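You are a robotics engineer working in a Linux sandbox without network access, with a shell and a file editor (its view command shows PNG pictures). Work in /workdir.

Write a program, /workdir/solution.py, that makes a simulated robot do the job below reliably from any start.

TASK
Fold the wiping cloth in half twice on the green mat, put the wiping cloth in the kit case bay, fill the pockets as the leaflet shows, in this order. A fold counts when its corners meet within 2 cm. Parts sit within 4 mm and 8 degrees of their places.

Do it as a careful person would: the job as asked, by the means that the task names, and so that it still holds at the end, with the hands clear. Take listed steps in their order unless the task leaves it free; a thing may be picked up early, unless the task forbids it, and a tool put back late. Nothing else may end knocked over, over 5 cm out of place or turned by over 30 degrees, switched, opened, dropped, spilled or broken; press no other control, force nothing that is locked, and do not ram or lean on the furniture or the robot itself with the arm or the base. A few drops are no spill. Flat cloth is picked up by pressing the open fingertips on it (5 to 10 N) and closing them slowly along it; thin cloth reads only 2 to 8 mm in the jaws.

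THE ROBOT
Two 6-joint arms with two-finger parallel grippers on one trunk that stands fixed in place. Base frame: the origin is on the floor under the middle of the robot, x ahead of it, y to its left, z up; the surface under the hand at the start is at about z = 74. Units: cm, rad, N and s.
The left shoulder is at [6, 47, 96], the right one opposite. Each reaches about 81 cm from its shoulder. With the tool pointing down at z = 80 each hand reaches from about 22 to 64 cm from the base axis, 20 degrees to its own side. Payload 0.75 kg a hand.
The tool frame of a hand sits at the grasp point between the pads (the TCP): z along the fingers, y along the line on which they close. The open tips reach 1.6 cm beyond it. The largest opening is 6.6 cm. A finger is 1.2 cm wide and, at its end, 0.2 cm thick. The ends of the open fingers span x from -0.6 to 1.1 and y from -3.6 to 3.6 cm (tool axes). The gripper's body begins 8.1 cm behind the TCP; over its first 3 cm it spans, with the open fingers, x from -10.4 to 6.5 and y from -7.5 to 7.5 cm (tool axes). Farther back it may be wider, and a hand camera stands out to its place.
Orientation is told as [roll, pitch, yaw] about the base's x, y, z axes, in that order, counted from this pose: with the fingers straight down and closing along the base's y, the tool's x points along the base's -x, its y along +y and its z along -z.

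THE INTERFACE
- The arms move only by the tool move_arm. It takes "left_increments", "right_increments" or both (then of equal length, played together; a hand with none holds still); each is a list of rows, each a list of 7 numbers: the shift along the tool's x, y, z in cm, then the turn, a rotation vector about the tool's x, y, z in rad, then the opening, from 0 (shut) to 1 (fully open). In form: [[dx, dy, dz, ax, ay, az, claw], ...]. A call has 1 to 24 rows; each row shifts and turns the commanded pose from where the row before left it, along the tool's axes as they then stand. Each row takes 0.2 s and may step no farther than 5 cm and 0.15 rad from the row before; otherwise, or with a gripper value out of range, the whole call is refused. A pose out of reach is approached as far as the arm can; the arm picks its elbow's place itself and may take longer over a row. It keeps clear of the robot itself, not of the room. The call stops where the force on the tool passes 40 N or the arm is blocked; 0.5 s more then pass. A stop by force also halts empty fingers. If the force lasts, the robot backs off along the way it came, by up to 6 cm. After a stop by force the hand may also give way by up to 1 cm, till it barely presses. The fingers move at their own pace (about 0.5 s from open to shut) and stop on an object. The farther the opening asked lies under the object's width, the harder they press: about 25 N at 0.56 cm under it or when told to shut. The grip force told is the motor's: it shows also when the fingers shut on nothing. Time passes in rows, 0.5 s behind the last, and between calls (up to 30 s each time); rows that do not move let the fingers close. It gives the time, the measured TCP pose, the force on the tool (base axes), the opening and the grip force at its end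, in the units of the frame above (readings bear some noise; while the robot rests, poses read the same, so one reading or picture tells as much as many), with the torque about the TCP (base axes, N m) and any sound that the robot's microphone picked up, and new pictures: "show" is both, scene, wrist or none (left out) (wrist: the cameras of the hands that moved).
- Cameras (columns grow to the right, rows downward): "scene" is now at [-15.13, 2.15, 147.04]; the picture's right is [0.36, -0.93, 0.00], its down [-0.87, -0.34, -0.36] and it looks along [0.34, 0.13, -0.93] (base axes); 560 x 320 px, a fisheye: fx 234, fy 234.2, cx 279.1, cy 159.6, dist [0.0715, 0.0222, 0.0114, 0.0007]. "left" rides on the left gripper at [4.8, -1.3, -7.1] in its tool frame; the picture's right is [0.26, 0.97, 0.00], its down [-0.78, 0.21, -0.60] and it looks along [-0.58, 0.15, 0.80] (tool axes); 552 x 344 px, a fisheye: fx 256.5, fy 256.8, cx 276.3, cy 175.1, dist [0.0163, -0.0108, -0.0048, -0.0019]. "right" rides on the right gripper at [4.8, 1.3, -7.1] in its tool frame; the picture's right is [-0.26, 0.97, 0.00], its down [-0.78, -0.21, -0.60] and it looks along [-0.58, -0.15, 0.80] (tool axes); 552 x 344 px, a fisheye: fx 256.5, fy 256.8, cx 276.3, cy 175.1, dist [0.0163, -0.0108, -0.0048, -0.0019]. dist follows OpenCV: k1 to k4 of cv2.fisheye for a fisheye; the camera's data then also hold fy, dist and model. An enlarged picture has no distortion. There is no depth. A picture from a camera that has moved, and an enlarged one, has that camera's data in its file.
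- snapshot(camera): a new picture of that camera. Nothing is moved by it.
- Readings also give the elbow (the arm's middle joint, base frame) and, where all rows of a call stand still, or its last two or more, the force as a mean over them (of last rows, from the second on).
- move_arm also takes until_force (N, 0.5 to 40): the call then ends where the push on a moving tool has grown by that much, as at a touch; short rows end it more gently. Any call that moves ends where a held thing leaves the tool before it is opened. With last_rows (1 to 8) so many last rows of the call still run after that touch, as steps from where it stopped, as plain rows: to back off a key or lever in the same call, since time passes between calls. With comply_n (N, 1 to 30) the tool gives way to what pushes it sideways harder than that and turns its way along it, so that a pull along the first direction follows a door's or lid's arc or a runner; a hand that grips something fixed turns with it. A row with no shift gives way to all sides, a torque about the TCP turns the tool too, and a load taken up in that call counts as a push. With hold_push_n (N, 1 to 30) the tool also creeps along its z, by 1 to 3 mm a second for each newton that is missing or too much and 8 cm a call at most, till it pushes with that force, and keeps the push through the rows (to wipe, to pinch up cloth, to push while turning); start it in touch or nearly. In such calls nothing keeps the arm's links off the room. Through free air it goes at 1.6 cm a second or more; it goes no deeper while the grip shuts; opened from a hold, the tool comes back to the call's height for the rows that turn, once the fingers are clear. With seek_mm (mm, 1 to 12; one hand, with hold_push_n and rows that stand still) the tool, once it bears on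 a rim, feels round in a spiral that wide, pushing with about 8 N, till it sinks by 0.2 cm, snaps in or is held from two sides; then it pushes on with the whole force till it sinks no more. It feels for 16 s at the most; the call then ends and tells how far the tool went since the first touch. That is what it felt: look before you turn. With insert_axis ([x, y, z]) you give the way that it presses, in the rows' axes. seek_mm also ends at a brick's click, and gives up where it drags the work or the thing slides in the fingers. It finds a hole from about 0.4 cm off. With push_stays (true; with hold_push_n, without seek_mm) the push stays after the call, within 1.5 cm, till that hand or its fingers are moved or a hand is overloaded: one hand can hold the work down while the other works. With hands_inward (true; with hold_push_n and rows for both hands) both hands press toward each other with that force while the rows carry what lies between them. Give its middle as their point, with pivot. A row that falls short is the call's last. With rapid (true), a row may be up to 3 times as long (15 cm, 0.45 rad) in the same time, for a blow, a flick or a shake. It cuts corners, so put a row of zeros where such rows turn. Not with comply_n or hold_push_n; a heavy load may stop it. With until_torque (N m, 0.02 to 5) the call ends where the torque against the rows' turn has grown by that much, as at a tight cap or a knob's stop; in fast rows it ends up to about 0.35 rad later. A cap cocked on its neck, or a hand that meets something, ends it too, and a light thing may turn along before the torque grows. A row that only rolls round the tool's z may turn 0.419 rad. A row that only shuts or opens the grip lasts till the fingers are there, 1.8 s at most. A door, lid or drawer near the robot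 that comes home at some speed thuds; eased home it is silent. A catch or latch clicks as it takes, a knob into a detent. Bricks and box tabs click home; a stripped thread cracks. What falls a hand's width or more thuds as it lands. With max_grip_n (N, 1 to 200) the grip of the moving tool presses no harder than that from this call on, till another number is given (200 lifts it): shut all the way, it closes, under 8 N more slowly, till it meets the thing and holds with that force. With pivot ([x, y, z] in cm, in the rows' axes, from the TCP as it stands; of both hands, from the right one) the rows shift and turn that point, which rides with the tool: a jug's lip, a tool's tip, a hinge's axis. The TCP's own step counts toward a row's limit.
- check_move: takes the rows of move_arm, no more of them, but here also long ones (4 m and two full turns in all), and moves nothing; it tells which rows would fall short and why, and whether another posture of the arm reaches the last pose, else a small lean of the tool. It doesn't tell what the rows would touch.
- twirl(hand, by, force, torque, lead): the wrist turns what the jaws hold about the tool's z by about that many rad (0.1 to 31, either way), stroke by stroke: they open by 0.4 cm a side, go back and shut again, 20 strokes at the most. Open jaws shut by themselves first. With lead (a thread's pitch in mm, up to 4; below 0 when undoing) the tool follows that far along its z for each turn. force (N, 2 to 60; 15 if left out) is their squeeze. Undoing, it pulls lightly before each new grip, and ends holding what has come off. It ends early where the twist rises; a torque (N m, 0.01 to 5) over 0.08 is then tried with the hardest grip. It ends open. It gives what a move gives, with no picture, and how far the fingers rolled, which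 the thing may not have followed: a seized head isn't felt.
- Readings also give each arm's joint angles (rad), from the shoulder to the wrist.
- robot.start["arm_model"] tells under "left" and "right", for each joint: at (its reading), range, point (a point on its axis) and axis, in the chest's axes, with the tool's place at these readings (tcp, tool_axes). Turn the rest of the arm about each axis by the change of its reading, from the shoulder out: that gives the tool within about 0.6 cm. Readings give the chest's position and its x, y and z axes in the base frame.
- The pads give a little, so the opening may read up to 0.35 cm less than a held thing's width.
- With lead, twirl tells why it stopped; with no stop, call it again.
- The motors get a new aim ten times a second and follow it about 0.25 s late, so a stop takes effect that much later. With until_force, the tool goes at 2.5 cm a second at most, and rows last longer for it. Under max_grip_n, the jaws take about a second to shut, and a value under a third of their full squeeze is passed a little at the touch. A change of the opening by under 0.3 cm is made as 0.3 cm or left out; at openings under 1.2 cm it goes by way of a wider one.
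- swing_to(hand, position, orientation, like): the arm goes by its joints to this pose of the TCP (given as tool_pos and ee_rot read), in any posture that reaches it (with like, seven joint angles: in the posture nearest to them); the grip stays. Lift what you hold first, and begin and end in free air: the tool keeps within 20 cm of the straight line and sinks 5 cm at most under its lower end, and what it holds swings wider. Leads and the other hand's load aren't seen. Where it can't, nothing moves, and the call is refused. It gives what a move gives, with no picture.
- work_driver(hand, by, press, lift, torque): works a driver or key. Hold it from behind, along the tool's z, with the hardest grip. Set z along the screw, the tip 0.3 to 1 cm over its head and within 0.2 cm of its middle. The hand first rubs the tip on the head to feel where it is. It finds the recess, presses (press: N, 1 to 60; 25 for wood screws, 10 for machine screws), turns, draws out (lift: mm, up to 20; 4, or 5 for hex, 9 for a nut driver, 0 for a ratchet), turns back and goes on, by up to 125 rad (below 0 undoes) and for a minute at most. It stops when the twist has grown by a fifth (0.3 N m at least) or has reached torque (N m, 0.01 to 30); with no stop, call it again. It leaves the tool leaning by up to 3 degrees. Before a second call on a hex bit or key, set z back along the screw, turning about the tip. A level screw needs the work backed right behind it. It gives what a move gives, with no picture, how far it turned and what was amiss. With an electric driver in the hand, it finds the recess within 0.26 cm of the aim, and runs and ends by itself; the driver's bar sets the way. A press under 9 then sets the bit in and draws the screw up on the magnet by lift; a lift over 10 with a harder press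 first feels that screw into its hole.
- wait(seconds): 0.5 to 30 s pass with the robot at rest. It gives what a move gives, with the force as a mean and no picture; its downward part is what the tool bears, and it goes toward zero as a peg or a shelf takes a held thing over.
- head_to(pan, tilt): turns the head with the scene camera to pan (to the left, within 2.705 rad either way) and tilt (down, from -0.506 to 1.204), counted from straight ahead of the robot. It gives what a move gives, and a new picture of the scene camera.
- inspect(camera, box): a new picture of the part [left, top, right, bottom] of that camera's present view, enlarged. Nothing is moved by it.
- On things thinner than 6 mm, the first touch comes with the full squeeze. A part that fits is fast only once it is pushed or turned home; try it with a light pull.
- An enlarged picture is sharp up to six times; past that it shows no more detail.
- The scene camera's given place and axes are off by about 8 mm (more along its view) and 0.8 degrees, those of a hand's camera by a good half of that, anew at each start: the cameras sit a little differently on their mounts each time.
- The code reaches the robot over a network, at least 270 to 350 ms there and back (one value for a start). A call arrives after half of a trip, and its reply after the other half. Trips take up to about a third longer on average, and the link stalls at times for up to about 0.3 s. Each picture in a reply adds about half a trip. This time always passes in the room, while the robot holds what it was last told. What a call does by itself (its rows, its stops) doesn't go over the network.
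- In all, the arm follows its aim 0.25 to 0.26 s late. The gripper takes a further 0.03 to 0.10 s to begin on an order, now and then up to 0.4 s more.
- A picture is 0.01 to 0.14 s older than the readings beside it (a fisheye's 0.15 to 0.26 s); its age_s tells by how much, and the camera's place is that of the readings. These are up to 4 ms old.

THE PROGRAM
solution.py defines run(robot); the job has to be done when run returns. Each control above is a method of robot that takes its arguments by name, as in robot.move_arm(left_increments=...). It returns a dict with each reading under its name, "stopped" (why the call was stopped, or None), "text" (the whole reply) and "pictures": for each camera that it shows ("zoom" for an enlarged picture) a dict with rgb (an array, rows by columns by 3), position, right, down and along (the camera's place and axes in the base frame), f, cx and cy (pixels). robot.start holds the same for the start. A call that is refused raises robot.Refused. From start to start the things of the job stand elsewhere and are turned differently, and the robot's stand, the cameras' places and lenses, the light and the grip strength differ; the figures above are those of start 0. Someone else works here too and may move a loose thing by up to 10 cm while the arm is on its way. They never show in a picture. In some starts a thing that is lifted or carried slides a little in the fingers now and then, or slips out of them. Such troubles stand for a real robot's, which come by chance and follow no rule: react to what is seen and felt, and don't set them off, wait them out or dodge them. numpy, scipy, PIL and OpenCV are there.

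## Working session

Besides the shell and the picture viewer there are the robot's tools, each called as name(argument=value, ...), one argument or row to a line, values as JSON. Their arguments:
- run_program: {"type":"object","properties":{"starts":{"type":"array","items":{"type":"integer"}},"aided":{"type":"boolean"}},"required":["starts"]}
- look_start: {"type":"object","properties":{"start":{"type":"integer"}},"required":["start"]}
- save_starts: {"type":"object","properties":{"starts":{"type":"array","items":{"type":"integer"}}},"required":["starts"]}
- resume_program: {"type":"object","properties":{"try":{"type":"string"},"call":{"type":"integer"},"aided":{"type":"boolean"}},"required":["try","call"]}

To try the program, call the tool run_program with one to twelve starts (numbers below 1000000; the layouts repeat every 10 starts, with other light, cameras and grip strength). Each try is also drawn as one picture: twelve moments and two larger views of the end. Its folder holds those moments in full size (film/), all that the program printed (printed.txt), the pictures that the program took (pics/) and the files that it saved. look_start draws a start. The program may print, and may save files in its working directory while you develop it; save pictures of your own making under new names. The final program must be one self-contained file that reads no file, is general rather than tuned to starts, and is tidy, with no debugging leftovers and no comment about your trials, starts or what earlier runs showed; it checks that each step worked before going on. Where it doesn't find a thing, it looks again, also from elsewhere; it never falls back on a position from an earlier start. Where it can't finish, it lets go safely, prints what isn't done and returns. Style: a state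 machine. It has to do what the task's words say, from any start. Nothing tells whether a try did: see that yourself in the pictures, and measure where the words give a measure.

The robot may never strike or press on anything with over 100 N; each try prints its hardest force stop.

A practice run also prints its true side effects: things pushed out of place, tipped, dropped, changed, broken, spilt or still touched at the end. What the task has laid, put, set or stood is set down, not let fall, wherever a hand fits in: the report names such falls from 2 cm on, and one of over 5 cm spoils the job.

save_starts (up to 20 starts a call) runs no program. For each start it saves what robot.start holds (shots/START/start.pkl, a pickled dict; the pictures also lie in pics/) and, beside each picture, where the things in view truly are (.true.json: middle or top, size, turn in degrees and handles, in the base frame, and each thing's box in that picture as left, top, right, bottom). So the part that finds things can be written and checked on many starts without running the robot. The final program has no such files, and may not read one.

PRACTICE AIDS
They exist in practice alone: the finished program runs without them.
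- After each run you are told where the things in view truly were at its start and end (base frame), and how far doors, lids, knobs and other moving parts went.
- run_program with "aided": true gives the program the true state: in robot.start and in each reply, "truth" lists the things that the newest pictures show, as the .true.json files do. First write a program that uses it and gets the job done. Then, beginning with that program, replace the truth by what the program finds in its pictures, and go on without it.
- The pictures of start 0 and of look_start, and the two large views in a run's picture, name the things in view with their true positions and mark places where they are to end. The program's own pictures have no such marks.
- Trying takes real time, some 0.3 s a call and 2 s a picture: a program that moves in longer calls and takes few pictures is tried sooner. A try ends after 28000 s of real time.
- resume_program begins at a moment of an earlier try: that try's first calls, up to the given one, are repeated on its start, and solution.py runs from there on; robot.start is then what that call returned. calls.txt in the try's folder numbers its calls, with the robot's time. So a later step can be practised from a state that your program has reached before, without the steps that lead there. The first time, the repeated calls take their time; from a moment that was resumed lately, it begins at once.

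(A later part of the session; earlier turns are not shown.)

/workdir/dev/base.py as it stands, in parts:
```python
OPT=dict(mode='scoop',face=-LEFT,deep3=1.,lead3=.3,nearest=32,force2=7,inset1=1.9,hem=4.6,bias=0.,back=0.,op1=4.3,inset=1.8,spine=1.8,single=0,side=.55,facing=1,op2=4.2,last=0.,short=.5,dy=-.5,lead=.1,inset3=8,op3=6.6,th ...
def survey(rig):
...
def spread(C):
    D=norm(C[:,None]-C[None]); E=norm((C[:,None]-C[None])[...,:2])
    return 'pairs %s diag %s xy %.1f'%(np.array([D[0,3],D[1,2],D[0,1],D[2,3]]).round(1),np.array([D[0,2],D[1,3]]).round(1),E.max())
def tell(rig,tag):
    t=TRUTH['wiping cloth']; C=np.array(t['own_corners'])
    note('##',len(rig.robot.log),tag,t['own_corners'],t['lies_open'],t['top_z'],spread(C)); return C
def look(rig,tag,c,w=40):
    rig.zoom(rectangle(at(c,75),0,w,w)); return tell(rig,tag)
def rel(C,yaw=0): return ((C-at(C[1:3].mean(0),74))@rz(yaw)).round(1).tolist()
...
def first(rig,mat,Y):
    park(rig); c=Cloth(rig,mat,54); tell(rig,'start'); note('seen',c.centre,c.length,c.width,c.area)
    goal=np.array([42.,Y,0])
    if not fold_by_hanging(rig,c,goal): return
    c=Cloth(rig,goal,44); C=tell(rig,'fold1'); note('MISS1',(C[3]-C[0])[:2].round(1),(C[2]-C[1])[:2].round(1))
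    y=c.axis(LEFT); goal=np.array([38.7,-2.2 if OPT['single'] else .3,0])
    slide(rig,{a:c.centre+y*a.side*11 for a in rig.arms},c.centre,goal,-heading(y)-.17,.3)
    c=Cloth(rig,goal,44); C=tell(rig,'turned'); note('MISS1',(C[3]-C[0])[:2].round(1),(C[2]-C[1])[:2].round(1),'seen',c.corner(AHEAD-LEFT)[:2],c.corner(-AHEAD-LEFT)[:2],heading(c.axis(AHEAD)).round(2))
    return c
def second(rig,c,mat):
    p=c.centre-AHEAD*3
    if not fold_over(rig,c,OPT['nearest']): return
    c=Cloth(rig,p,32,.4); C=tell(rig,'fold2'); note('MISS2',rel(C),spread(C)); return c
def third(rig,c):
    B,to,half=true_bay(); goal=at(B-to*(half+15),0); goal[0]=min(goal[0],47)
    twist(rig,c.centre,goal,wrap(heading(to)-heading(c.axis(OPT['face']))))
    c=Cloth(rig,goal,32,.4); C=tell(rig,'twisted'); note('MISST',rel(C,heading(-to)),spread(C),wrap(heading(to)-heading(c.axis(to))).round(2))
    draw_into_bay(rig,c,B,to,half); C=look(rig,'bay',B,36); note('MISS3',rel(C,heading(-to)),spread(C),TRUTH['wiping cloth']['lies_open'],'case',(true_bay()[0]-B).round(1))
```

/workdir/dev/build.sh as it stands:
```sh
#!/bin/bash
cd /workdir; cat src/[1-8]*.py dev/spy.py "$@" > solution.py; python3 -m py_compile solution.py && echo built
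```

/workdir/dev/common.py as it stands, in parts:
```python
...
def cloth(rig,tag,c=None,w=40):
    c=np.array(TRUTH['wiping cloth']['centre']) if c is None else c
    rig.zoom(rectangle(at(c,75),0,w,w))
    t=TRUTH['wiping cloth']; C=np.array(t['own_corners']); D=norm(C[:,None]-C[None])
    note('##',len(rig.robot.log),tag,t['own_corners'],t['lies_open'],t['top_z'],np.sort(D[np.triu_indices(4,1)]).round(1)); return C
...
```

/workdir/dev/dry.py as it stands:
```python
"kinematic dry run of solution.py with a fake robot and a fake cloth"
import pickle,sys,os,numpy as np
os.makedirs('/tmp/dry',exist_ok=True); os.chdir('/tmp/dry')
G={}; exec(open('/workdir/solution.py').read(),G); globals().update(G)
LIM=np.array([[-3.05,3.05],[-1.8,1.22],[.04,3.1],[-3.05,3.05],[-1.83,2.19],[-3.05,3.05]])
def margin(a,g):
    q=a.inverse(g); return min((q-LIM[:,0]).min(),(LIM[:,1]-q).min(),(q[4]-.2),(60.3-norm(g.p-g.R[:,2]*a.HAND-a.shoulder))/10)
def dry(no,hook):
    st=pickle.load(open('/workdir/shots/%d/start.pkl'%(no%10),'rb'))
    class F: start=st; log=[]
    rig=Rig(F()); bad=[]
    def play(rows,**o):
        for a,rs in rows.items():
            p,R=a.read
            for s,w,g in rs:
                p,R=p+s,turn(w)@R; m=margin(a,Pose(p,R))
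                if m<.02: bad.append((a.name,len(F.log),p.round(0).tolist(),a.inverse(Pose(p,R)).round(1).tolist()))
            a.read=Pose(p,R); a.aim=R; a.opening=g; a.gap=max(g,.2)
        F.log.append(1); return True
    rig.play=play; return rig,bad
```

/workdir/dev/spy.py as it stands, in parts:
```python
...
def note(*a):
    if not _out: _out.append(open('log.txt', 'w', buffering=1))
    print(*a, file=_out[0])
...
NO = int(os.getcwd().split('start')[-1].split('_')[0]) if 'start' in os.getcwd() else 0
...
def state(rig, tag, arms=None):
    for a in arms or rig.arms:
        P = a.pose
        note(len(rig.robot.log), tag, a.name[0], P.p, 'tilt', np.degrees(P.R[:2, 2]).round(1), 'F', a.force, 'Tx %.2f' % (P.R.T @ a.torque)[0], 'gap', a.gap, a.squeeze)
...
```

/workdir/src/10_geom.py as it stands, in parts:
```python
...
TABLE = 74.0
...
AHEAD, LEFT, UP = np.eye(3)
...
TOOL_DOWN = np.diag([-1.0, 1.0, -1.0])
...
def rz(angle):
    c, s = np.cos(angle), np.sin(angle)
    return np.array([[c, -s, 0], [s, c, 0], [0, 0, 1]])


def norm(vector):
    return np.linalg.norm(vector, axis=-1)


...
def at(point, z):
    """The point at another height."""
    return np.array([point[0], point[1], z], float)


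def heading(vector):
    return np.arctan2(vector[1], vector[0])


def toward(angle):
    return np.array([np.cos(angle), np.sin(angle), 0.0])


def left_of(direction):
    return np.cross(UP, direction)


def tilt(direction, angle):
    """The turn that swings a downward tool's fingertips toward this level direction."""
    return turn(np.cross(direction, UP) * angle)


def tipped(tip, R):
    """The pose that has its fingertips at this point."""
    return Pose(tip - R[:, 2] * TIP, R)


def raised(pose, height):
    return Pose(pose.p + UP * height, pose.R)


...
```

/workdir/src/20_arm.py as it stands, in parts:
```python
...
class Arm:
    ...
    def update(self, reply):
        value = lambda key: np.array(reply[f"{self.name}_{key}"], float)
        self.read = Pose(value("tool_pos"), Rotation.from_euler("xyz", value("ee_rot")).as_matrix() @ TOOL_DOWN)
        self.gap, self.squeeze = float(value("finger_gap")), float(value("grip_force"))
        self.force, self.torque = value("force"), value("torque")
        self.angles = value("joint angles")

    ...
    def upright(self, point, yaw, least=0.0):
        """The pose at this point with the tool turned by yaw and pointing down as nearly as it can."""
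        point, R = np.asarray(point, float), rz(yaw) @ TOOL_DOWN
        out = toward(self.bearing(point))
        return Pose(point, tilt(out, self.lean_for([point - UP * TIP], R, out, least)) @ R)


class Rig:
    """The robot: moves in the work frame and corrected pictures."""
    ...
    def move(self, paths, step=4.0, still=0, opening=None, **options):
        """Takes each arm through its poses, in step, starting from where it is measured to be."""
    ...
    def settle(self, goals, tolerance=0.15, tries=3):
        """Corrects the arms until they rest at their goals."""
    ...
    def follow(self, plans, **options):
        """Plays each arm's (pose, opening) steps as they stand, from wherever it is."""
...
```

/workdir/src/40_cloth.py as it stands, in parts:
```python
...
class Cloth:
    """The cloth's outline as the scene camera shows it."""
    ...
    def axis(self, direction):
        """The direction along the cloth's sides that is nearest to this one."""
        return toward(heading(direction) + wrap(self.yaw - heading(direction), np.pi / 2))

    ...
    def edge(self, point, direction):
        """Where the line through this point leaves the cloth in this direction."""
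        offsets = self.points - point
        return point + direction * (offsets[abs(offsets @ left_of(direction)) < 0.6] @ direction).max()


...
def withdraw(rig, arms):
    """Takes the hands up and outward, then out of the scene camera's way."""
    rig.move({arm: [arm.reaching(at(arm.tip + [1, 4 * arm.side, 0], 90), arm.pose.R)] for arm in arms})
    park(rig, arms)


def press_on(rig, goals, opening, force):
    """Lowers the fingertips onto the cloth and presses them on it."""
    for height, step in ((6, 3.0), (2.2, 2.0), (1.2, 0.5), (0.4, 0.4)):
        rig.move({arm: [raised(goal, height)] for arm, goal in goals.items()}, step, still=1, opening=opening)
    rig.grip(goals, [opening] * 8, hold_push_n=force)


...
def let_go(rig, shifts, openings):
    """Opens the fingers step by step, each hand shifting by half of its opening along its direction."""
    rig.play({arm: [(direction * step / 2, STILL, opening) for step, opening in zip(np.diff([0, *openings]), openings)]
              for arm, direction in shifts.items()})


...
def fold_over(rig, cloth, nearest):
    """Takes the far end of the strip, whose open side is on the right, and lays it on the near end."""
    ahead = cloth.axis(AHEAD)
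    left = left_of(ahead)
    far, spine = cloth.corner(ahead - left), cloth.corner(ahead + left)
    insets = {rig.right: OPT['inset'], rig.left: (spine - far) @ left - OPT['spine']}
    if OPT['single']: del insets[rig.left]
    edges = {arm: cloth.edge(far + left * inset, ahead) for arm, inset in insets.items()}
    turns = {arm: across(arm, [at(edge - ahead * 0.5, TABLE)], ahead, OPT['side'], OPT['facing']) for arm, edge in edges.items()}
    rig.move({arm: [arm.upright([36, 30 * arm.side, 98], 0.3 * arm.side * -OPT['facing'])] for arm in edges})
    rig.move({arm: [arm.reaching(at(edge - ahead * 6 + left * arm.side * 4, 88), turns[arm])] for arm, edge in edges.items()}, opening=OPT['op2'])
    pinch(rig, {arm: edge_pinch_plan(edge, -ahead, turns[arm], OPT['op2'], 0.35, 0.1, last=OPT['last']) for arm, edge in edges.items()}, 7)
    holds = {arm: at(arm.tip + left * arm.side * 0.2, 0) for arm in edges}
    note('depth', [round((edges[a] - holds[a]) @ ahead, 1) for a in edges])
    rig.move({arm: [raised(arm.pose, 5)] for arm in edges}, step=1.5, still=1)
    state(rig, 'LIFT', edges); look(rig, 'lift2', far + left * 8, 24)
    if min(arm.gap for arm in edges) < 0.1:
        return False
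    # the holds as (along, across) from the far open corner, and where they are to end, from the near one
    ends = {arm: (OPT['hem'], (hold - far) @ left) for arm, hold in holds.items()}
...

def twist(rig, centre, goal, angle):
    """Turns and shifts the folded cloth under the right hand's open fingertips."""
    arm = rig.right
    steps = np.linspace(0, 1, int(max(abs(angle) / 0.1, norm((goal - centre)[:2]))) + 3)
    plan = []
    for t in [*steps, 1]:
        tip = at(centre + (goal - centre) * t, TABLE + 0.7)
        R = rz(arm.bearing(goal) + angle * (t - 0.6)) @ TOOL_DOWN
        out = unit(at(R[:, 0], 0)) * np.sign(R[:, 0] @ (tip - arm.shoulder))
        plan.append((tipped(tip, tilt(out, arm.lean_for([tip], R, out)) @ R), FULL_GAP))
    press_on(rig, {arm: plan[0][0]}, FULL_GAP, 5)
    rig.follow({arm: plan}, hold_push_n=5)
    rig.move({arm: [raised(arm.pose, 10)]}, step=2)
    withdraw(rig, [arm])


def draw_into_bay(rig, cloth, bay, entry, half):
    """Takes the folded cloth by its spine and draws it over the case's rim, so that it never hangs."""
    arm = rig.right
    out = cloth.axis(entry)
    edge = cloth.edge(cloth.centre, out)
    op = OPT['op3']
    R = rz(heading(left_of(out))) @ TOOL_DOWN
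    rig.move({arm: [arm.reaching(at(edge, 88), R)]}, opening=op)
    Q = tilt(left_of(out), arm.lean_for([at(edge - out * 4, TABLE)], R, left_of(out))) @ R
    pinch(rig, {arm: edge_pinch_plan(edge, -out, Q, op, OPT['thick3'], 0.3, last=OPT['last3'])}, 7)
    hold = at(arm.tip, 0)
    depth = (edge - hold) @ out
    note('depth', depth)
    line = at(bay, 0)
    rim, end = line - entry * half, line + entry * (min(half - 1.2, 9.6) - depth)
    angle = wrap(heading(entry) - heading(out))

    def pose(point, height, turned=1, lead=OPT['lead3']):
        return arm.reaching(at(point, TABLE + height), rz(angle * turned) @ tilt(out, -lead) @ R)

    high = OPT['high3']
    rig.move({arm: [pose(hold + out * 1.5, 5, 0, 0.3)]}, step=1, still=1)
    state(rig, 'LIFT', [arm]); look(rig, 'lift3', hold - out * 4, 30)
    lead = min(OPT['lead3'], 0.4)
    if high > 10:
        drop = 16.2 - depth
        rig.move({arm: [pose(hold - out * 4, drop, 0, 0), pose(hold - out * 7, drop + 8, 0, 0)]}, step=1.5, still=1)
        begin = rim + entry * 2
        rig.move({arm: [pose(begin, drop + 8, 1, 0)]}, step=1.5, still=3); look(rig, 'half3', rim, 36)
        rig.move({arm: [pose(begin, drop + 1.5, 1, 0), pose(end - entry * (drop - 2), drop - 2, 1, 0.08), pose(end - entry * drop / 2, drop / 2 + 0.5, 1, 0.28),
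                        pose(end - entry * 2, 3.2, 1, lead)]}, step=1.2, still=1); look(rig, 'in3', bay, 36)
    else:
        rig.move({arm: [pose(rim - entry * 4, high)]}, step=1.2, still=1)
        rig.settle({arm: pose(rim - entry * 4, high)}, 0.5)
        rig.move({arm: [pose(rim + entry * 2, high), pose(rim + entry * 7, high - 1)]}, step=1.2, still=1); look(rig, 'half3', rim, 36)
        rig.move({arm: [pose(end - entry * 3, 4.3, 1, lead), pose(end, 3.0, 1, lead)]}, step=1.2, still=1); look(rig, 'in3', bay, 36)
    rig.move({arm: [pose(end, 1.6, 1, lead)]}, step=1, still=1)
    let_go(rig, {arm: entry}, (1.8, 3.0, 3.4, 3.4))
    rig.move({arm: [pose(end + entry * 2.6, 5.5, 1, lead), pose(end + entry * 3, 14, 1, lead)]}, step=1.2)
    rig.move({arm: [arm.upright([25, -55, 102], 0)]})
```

View /workdir/view/a.png

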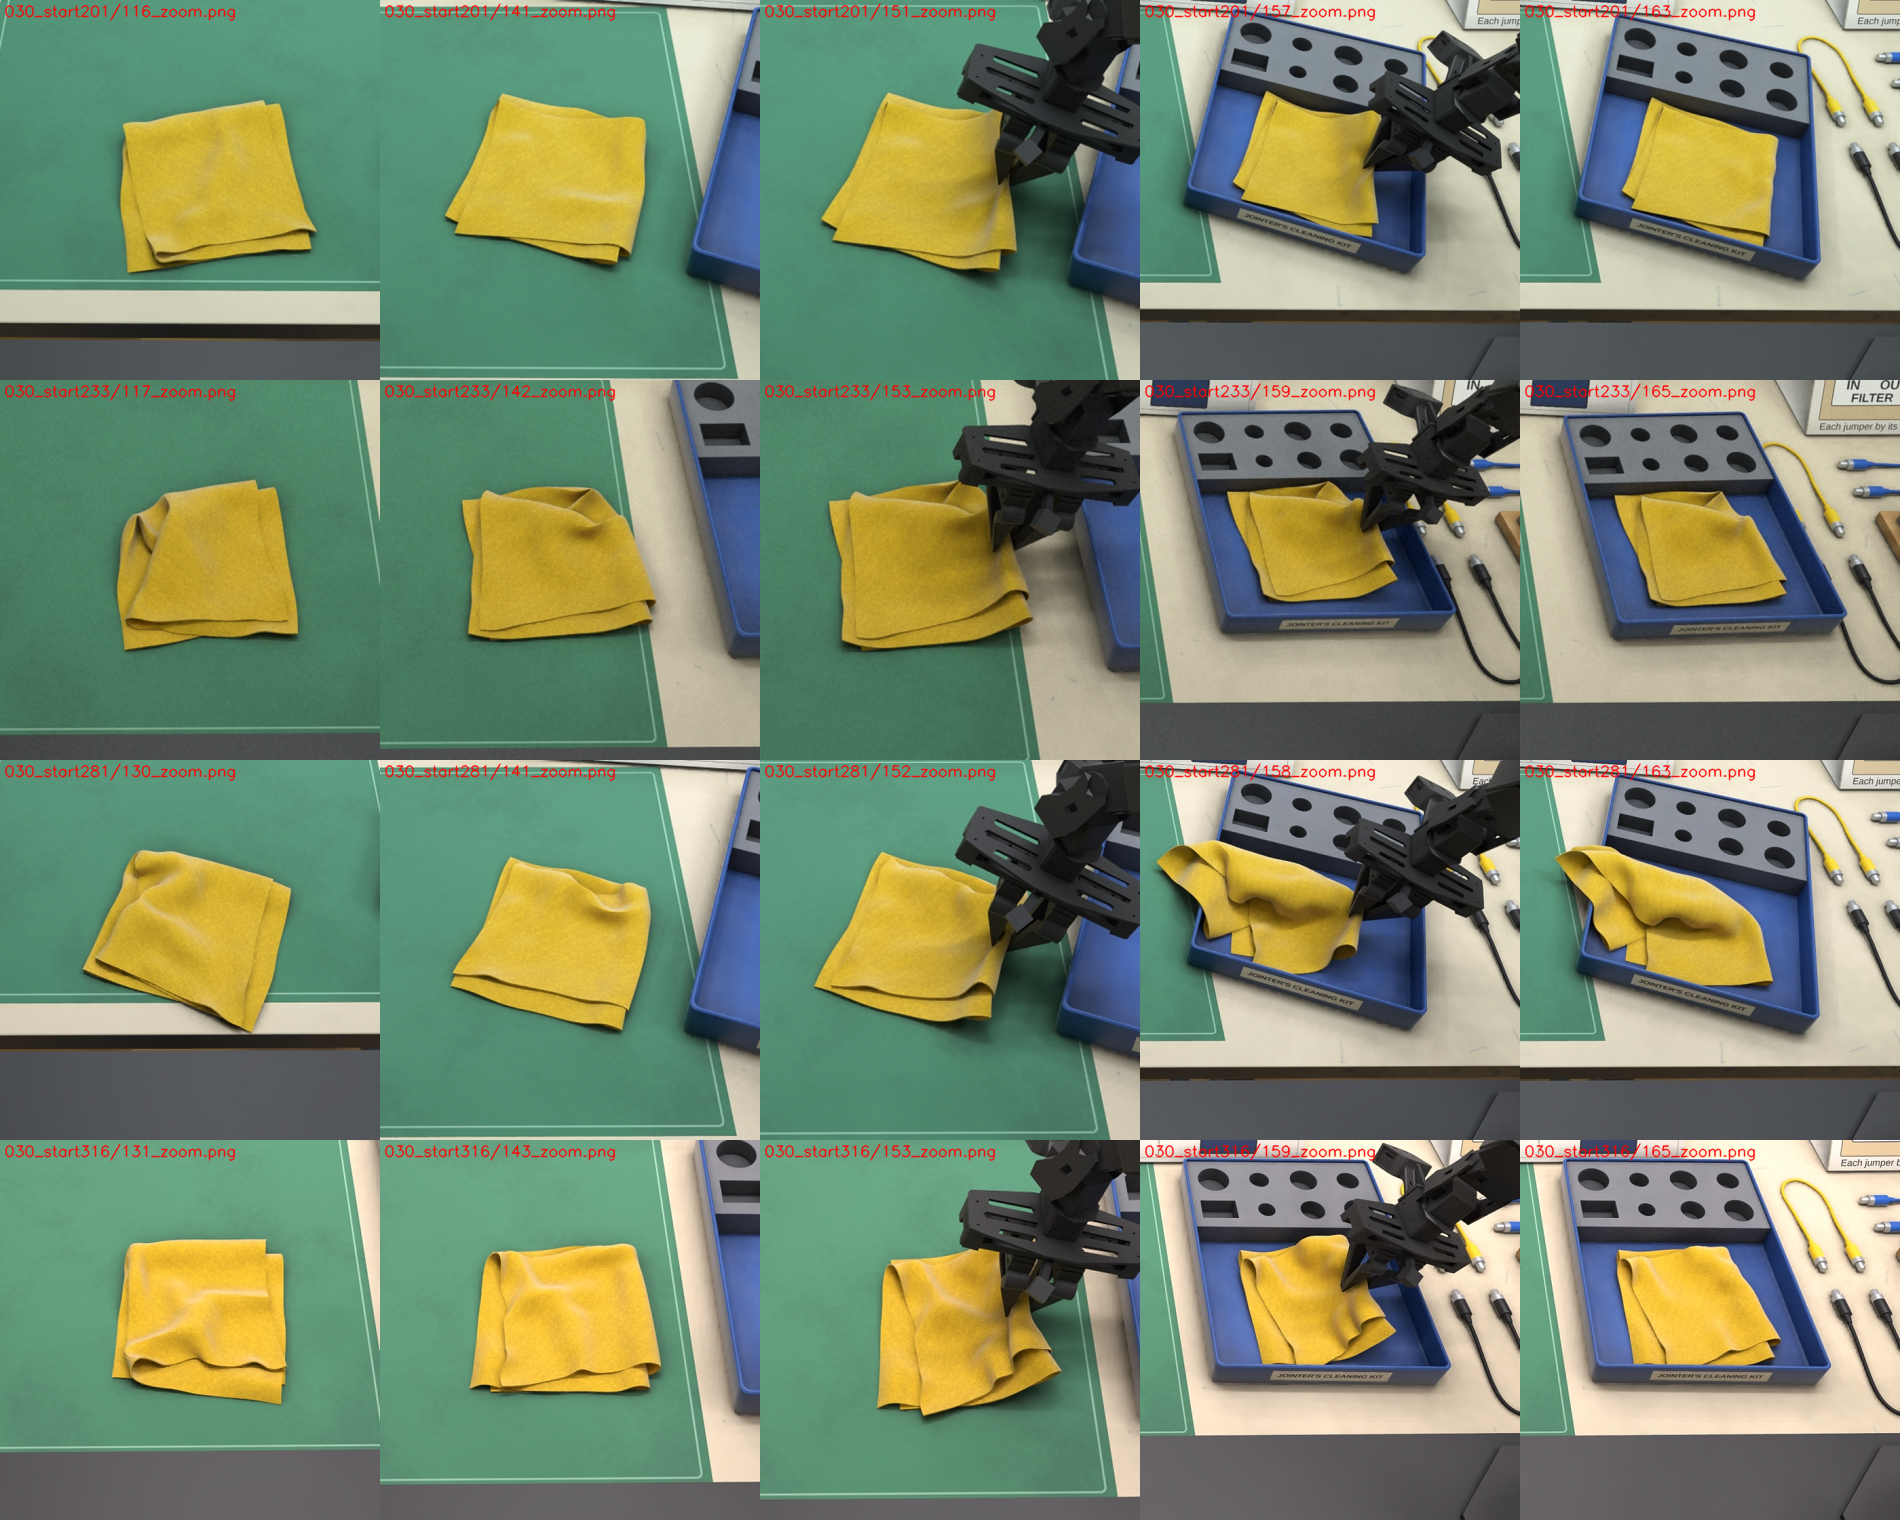

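```bash
cd /workdir; python3 - <<'E'
s=open('src/40_cloth.py').read()
s=s.replace("    if OPT['single']: del insets[rig.left]\n","")
s=s.replace("OPT['op2'], 0.35, 0.1, last=OPT['last']) for arm, edge in edges.items()}, 7)","OPT['op2'], OPT['thick2'], 0.08, last=OPT['last']) for arm, edge in edges.items()}, OPT['force2'])")
s=s.replace("def twist(",'''def smooth(rig, cloth):
    """Strokes the upper half flat: one fingertip toward the open corner, then the other along the hem."""
    ahead = cloth.axis(AHEAD)
    left = left_of(ahead)
    corner = cloth.edge(cloth.centre, -ahead) + cloth.edge(cloth.centre, -left) - cloth.centre
    turns = {arm: tilt(toward(-0.95 * arm.side), 0.75) @ rz(-0.95 * arm.side) @ TOOL_DOWN for arm in rig.arms}

    def spot(arm, along, aside):
        return tipped(at(corner + ahead * along + left * aside, TABLE + 0.8), turns[arm])

    def stroke(arm, begin, end):
        count = int(norm(np.subtract(end, begin)) / 0.7) + 2
        return [(spot(arm, *point), 0.0) for point in [*np.linspace(begin, end, count), end]]

    force = OPT['iron']
    pin, begin, end = OPT['strokes']
    rig.move({rig.left: [raised(spot(rig.left, pin[0], pin[1] + 4), 12)], rig.right: [raised(spot(rig.right, begin[0], begin[1] - 4), 12)]}, opening=0)
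    press_on(rig, {rig.left: spot(rig.left, *pin), rig.right: spot(rig.right, *begin)}, 0.0, force)
    look(rig, 'iron0', cloth.centre, 28)
    rig.follow({rig.left: stroke(rig.left, pin, pin), rig.right: stroke(rig.right, begin, end)}, hold_push_n=force)
    look(rig, 'iron1', cloth.centre, 28)
    rig.move({rig.left: [raised(rig.left.pose, 8)]}, step=2)
    press_on(rig, {rig.left: spot(rig.left, 2.2, 7)}, 0.0, force)
    rig.follow({rig.left: stroke(rig.left, (2.2, 7), (2.2, 16.5))}, hold_push_n=force)
    look(rig, 'iron2', cloth.centre, 28)
    rig.move({arm: [raised(arm.pose, 9)] for arm in rig.arms}, step=2)
    withdraw(rig, rig.arms)


def twist(''')
i=s.index("    high = OPT['high3']")
s=s[:i]+'''    high = OPT['high3']
    rig.move({arm: [pose(hold + out * 1.5, 5, 0, 0.3)]}, step=1, still=1)
    state(rig, 'LIFT', [arm]); look(rig, 'lift3', hold - out * 4, 30)
    lead = min(OPT['lead3'], 0.35)
    rig.move({arm: [pose(rim - entry * 4, high)]}, step=1.2, still=1)
    rig.settle({arm: pose(rim - entry * 4, high)}, 0.5)
    rig.move({arm: [pose(rim + entry * 2, high), pose(rim + entry * 7, high - 1)]}, step=1.2, still=1); look(rig, 'half3', rim, 36)
    rig.move({arm: [pose(end - entry * 3, 4.3, 1, lead), pose(end, 3.0, 1, lead)]}, step=1.2, still=1); look(rig, 'in3', bay, 36)
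    rig.move({arm: [pose(end, 1.6, 1, lead)]}, step=1, still=1)
    let_go(rig, {arm: entry}, (1.8, 2.8, 2.8))
    rig.move({arm: [pose(end + entry * 1.8, 6, 1, lead), pose(end + entry * 1.8, 14, 1, lead)]}, step=1.2)
    rig.move({arm: [arm.upright([25, -55, 102], 0)]})
'''
s=s.replace("min(half - 1.2, 9.6) - depth","min(half - 1.4, 9.0) - depth").replace("op, OPT['thick3'], 0.3, last","op, OPT['thick3'], 0.15, last")
open('src/40_cloth.py','w').write(s)
E
sed -i "s/goal=np.array(\[38.7,-2.2 if OPT\['single'\] else .3,0\])/goal=np.array([38.7,.3,0])/" dev/base.py
cat > dev/f1.py <<'E'
def main(robot):
    rig=Rig(robot); mat=survey(rig); v=NO//10%100%12; Y=[7,2,2,3,3,2,3,4.5,2,2][NO%10]
    op=[4.4,5.2][v%2]; F=dict(op2=op,hem=op-.6,thick2=[.08,.2][v//2%2],force2=[7,12,12][v//4])
    I=dict(iron=[2,4][v//2%2^v%2],strokes=[((12,10),(6.5,5.3),(2.2,1.6)),((13,6),(7,2.5),(2.2,1.6))][v//4%2])
    T=[dict(op3=4.5,thick3=.5),dict(op3=3.7,thick3=.4),dict(op3=4.5,thick3=.25)][v%3]
    var=dict(F,**I,**T); OPT.update(var,face=AHEAD,high3=6.8,lead3=.65,nearest=33.5,op1=4.8); note('VAR',var)
    c=first(rig,mat,Y); c=c and second(rig,c,mat)
    if c:
        smooth(rig,c); c=Cloth(rig,c.centre,32,.4); C=tell(rig,'ironed'); note('MISSP',rel(C,heading(c.axis(AHEAD))),spread(C))
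        third(rig,c)
E
dev/build.sh dev/base.py dev/f1.py; python3 /tmp/k.py 0 4 2>&1 | cut -c1-200 | head -30
```

```text
built
0 ('left', 42, [39.0, 7.0, 88.0], [-0.9, 0.3, 2.0, -0.6, 0.1, 0.6])
0 ('right', 42, [34.0, -11.0, 89.0], [0.9, 0.2, 2.1, 0.1, 0.2, -0.1])
0 ('left', 44, [39.0, 3.0, 80.0], [-0.9, 0.6, 1.8, -2.6, 0.0, 2.7])
0 ('right', 44, [34.0, -3.0, 80.0], [1.0, 0.5, 2.0, -2.7, 0.1, 2.8])
0 ('left', 48, [39.0, 3.0, 76.0], [-0.9, 0.7, 1.8, -3.0, 0.1, 3.0])
0 ('left', 52, [29.0, 0.0, 78.0], [-1.2, 0.6, 1.9, 2.3, 0.2, -2.5])
0 ('left', 56, [29.0, 10.0, 78.0], [-1.0, 0.5, 2.3, 3.0, 0.3, -3.0])
0 ('right', 56, [29.0, -7.0, 82.0], [1.1, 0.4, 2.2, -2.7, 0.2, 2.8])
40 ('left', 42, [40.0, 3.0, 88.0], [-0.9, 0.4, 1.8, -0.2, 0.2, 0.2])
40 ('right', 42, [34.0, -13.0, 89.0], [0.9, 0.1, 2.2, 0.3, 0.2, -0.4])
40 ('left', 44, [40.0, -1.0, 80.0], [-1.0, 0.7, 1.7, 0.0, 0.1, -0.0])
40 ('right', 44, [34.0, -6.0, 80.0], [1.0, 0.5, 2.1, -3.0, 0.2, 3.1])
40 ('left', 48, [40.0, -1.0, 76.0], [-1.0, 0.8, 1.6, 3.1, 0.0, -3.1])
40 ('right', 48, [33.0, -6.0, 76.0], [1.0, 0.6, 2.1, -3.0, 0.3, 3.1])
40 ('left', 52, [29.0, 0.0, 78.0], [-1.2, 0.6, 1.9, 2.3, 0.2, -2.5])
40 ('left', 56, [29.0, 10.0, 78.0], [-1.0, 0.5, 2.3, 3.0, 0.3, -3.0])
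40 ('right', 56, [29.0, -7.0, 82.0], [1.1, 0.4, 2.2, -2.7, 0.2, 2.8])
1 ('left', 42, [39.0, 7.0, 88.0], [-0.9, 0.3, 2.0, -0.6, 0.1, 0.6])
1 ('right', 42, [34.0, -11.0, 89.0], [0.9, 0.2, 2.1, 0.1, 0.2, -0.1])
1 ('left', 44, [39.0, 3.0, 80.0], [-0.9, 0.6, 1.8, -2.6, 0.0, 2.7])
1 ('right', 44, [34.0, -3.0, 80.0], [1.0, 0.5, 2.0, -2.7, 0.1, 2.8])
1 ('left', 48, [39.0, 3.0, 76.0], [-0.9, 0.7, 1.8, -3.0, 0.1, 3.0])
1 ('left', 52, [29.0, 0.0, 78.0], [-1.2, 0.6, 1.9, 2.3, 0.2, -2.5])
1 ('left', 56, [29.0, 10.0, 78.0], [-1.0, 0.5, 2.3, 3.0, 0.3, -3.0])
1 ('right', 56, [29.0, -7.0, 82.0], [1.1, 0.4, 2.2, -2.7, 0.2, 2.8])
41 ('left', 42, [40.0, 3.0, 88.0], [-0.9, 0.4, 1.8, -0.2, 0.2, 0.2])
41 ('right', 42, [34.0, -13.0, 89.0], [0.9, 0.1, 2.2, 0.3, 0.2, -0.4])
41 ('left', 44, [40.0, -1.0, 80.0], [-1.0, 0.7, 1.7, 0.0, 0.1, -0.0])
41 ('right', 44, [34.0, -6.0, 80.0], [1.0, 0.5, 2.1, -3.0, 0.2, 3.1])
41 ('left', 48, [40.0, -1.0, 76.0], [-1.0, 0.8, 1.6, 3.1, 0.0, -3.1])
```

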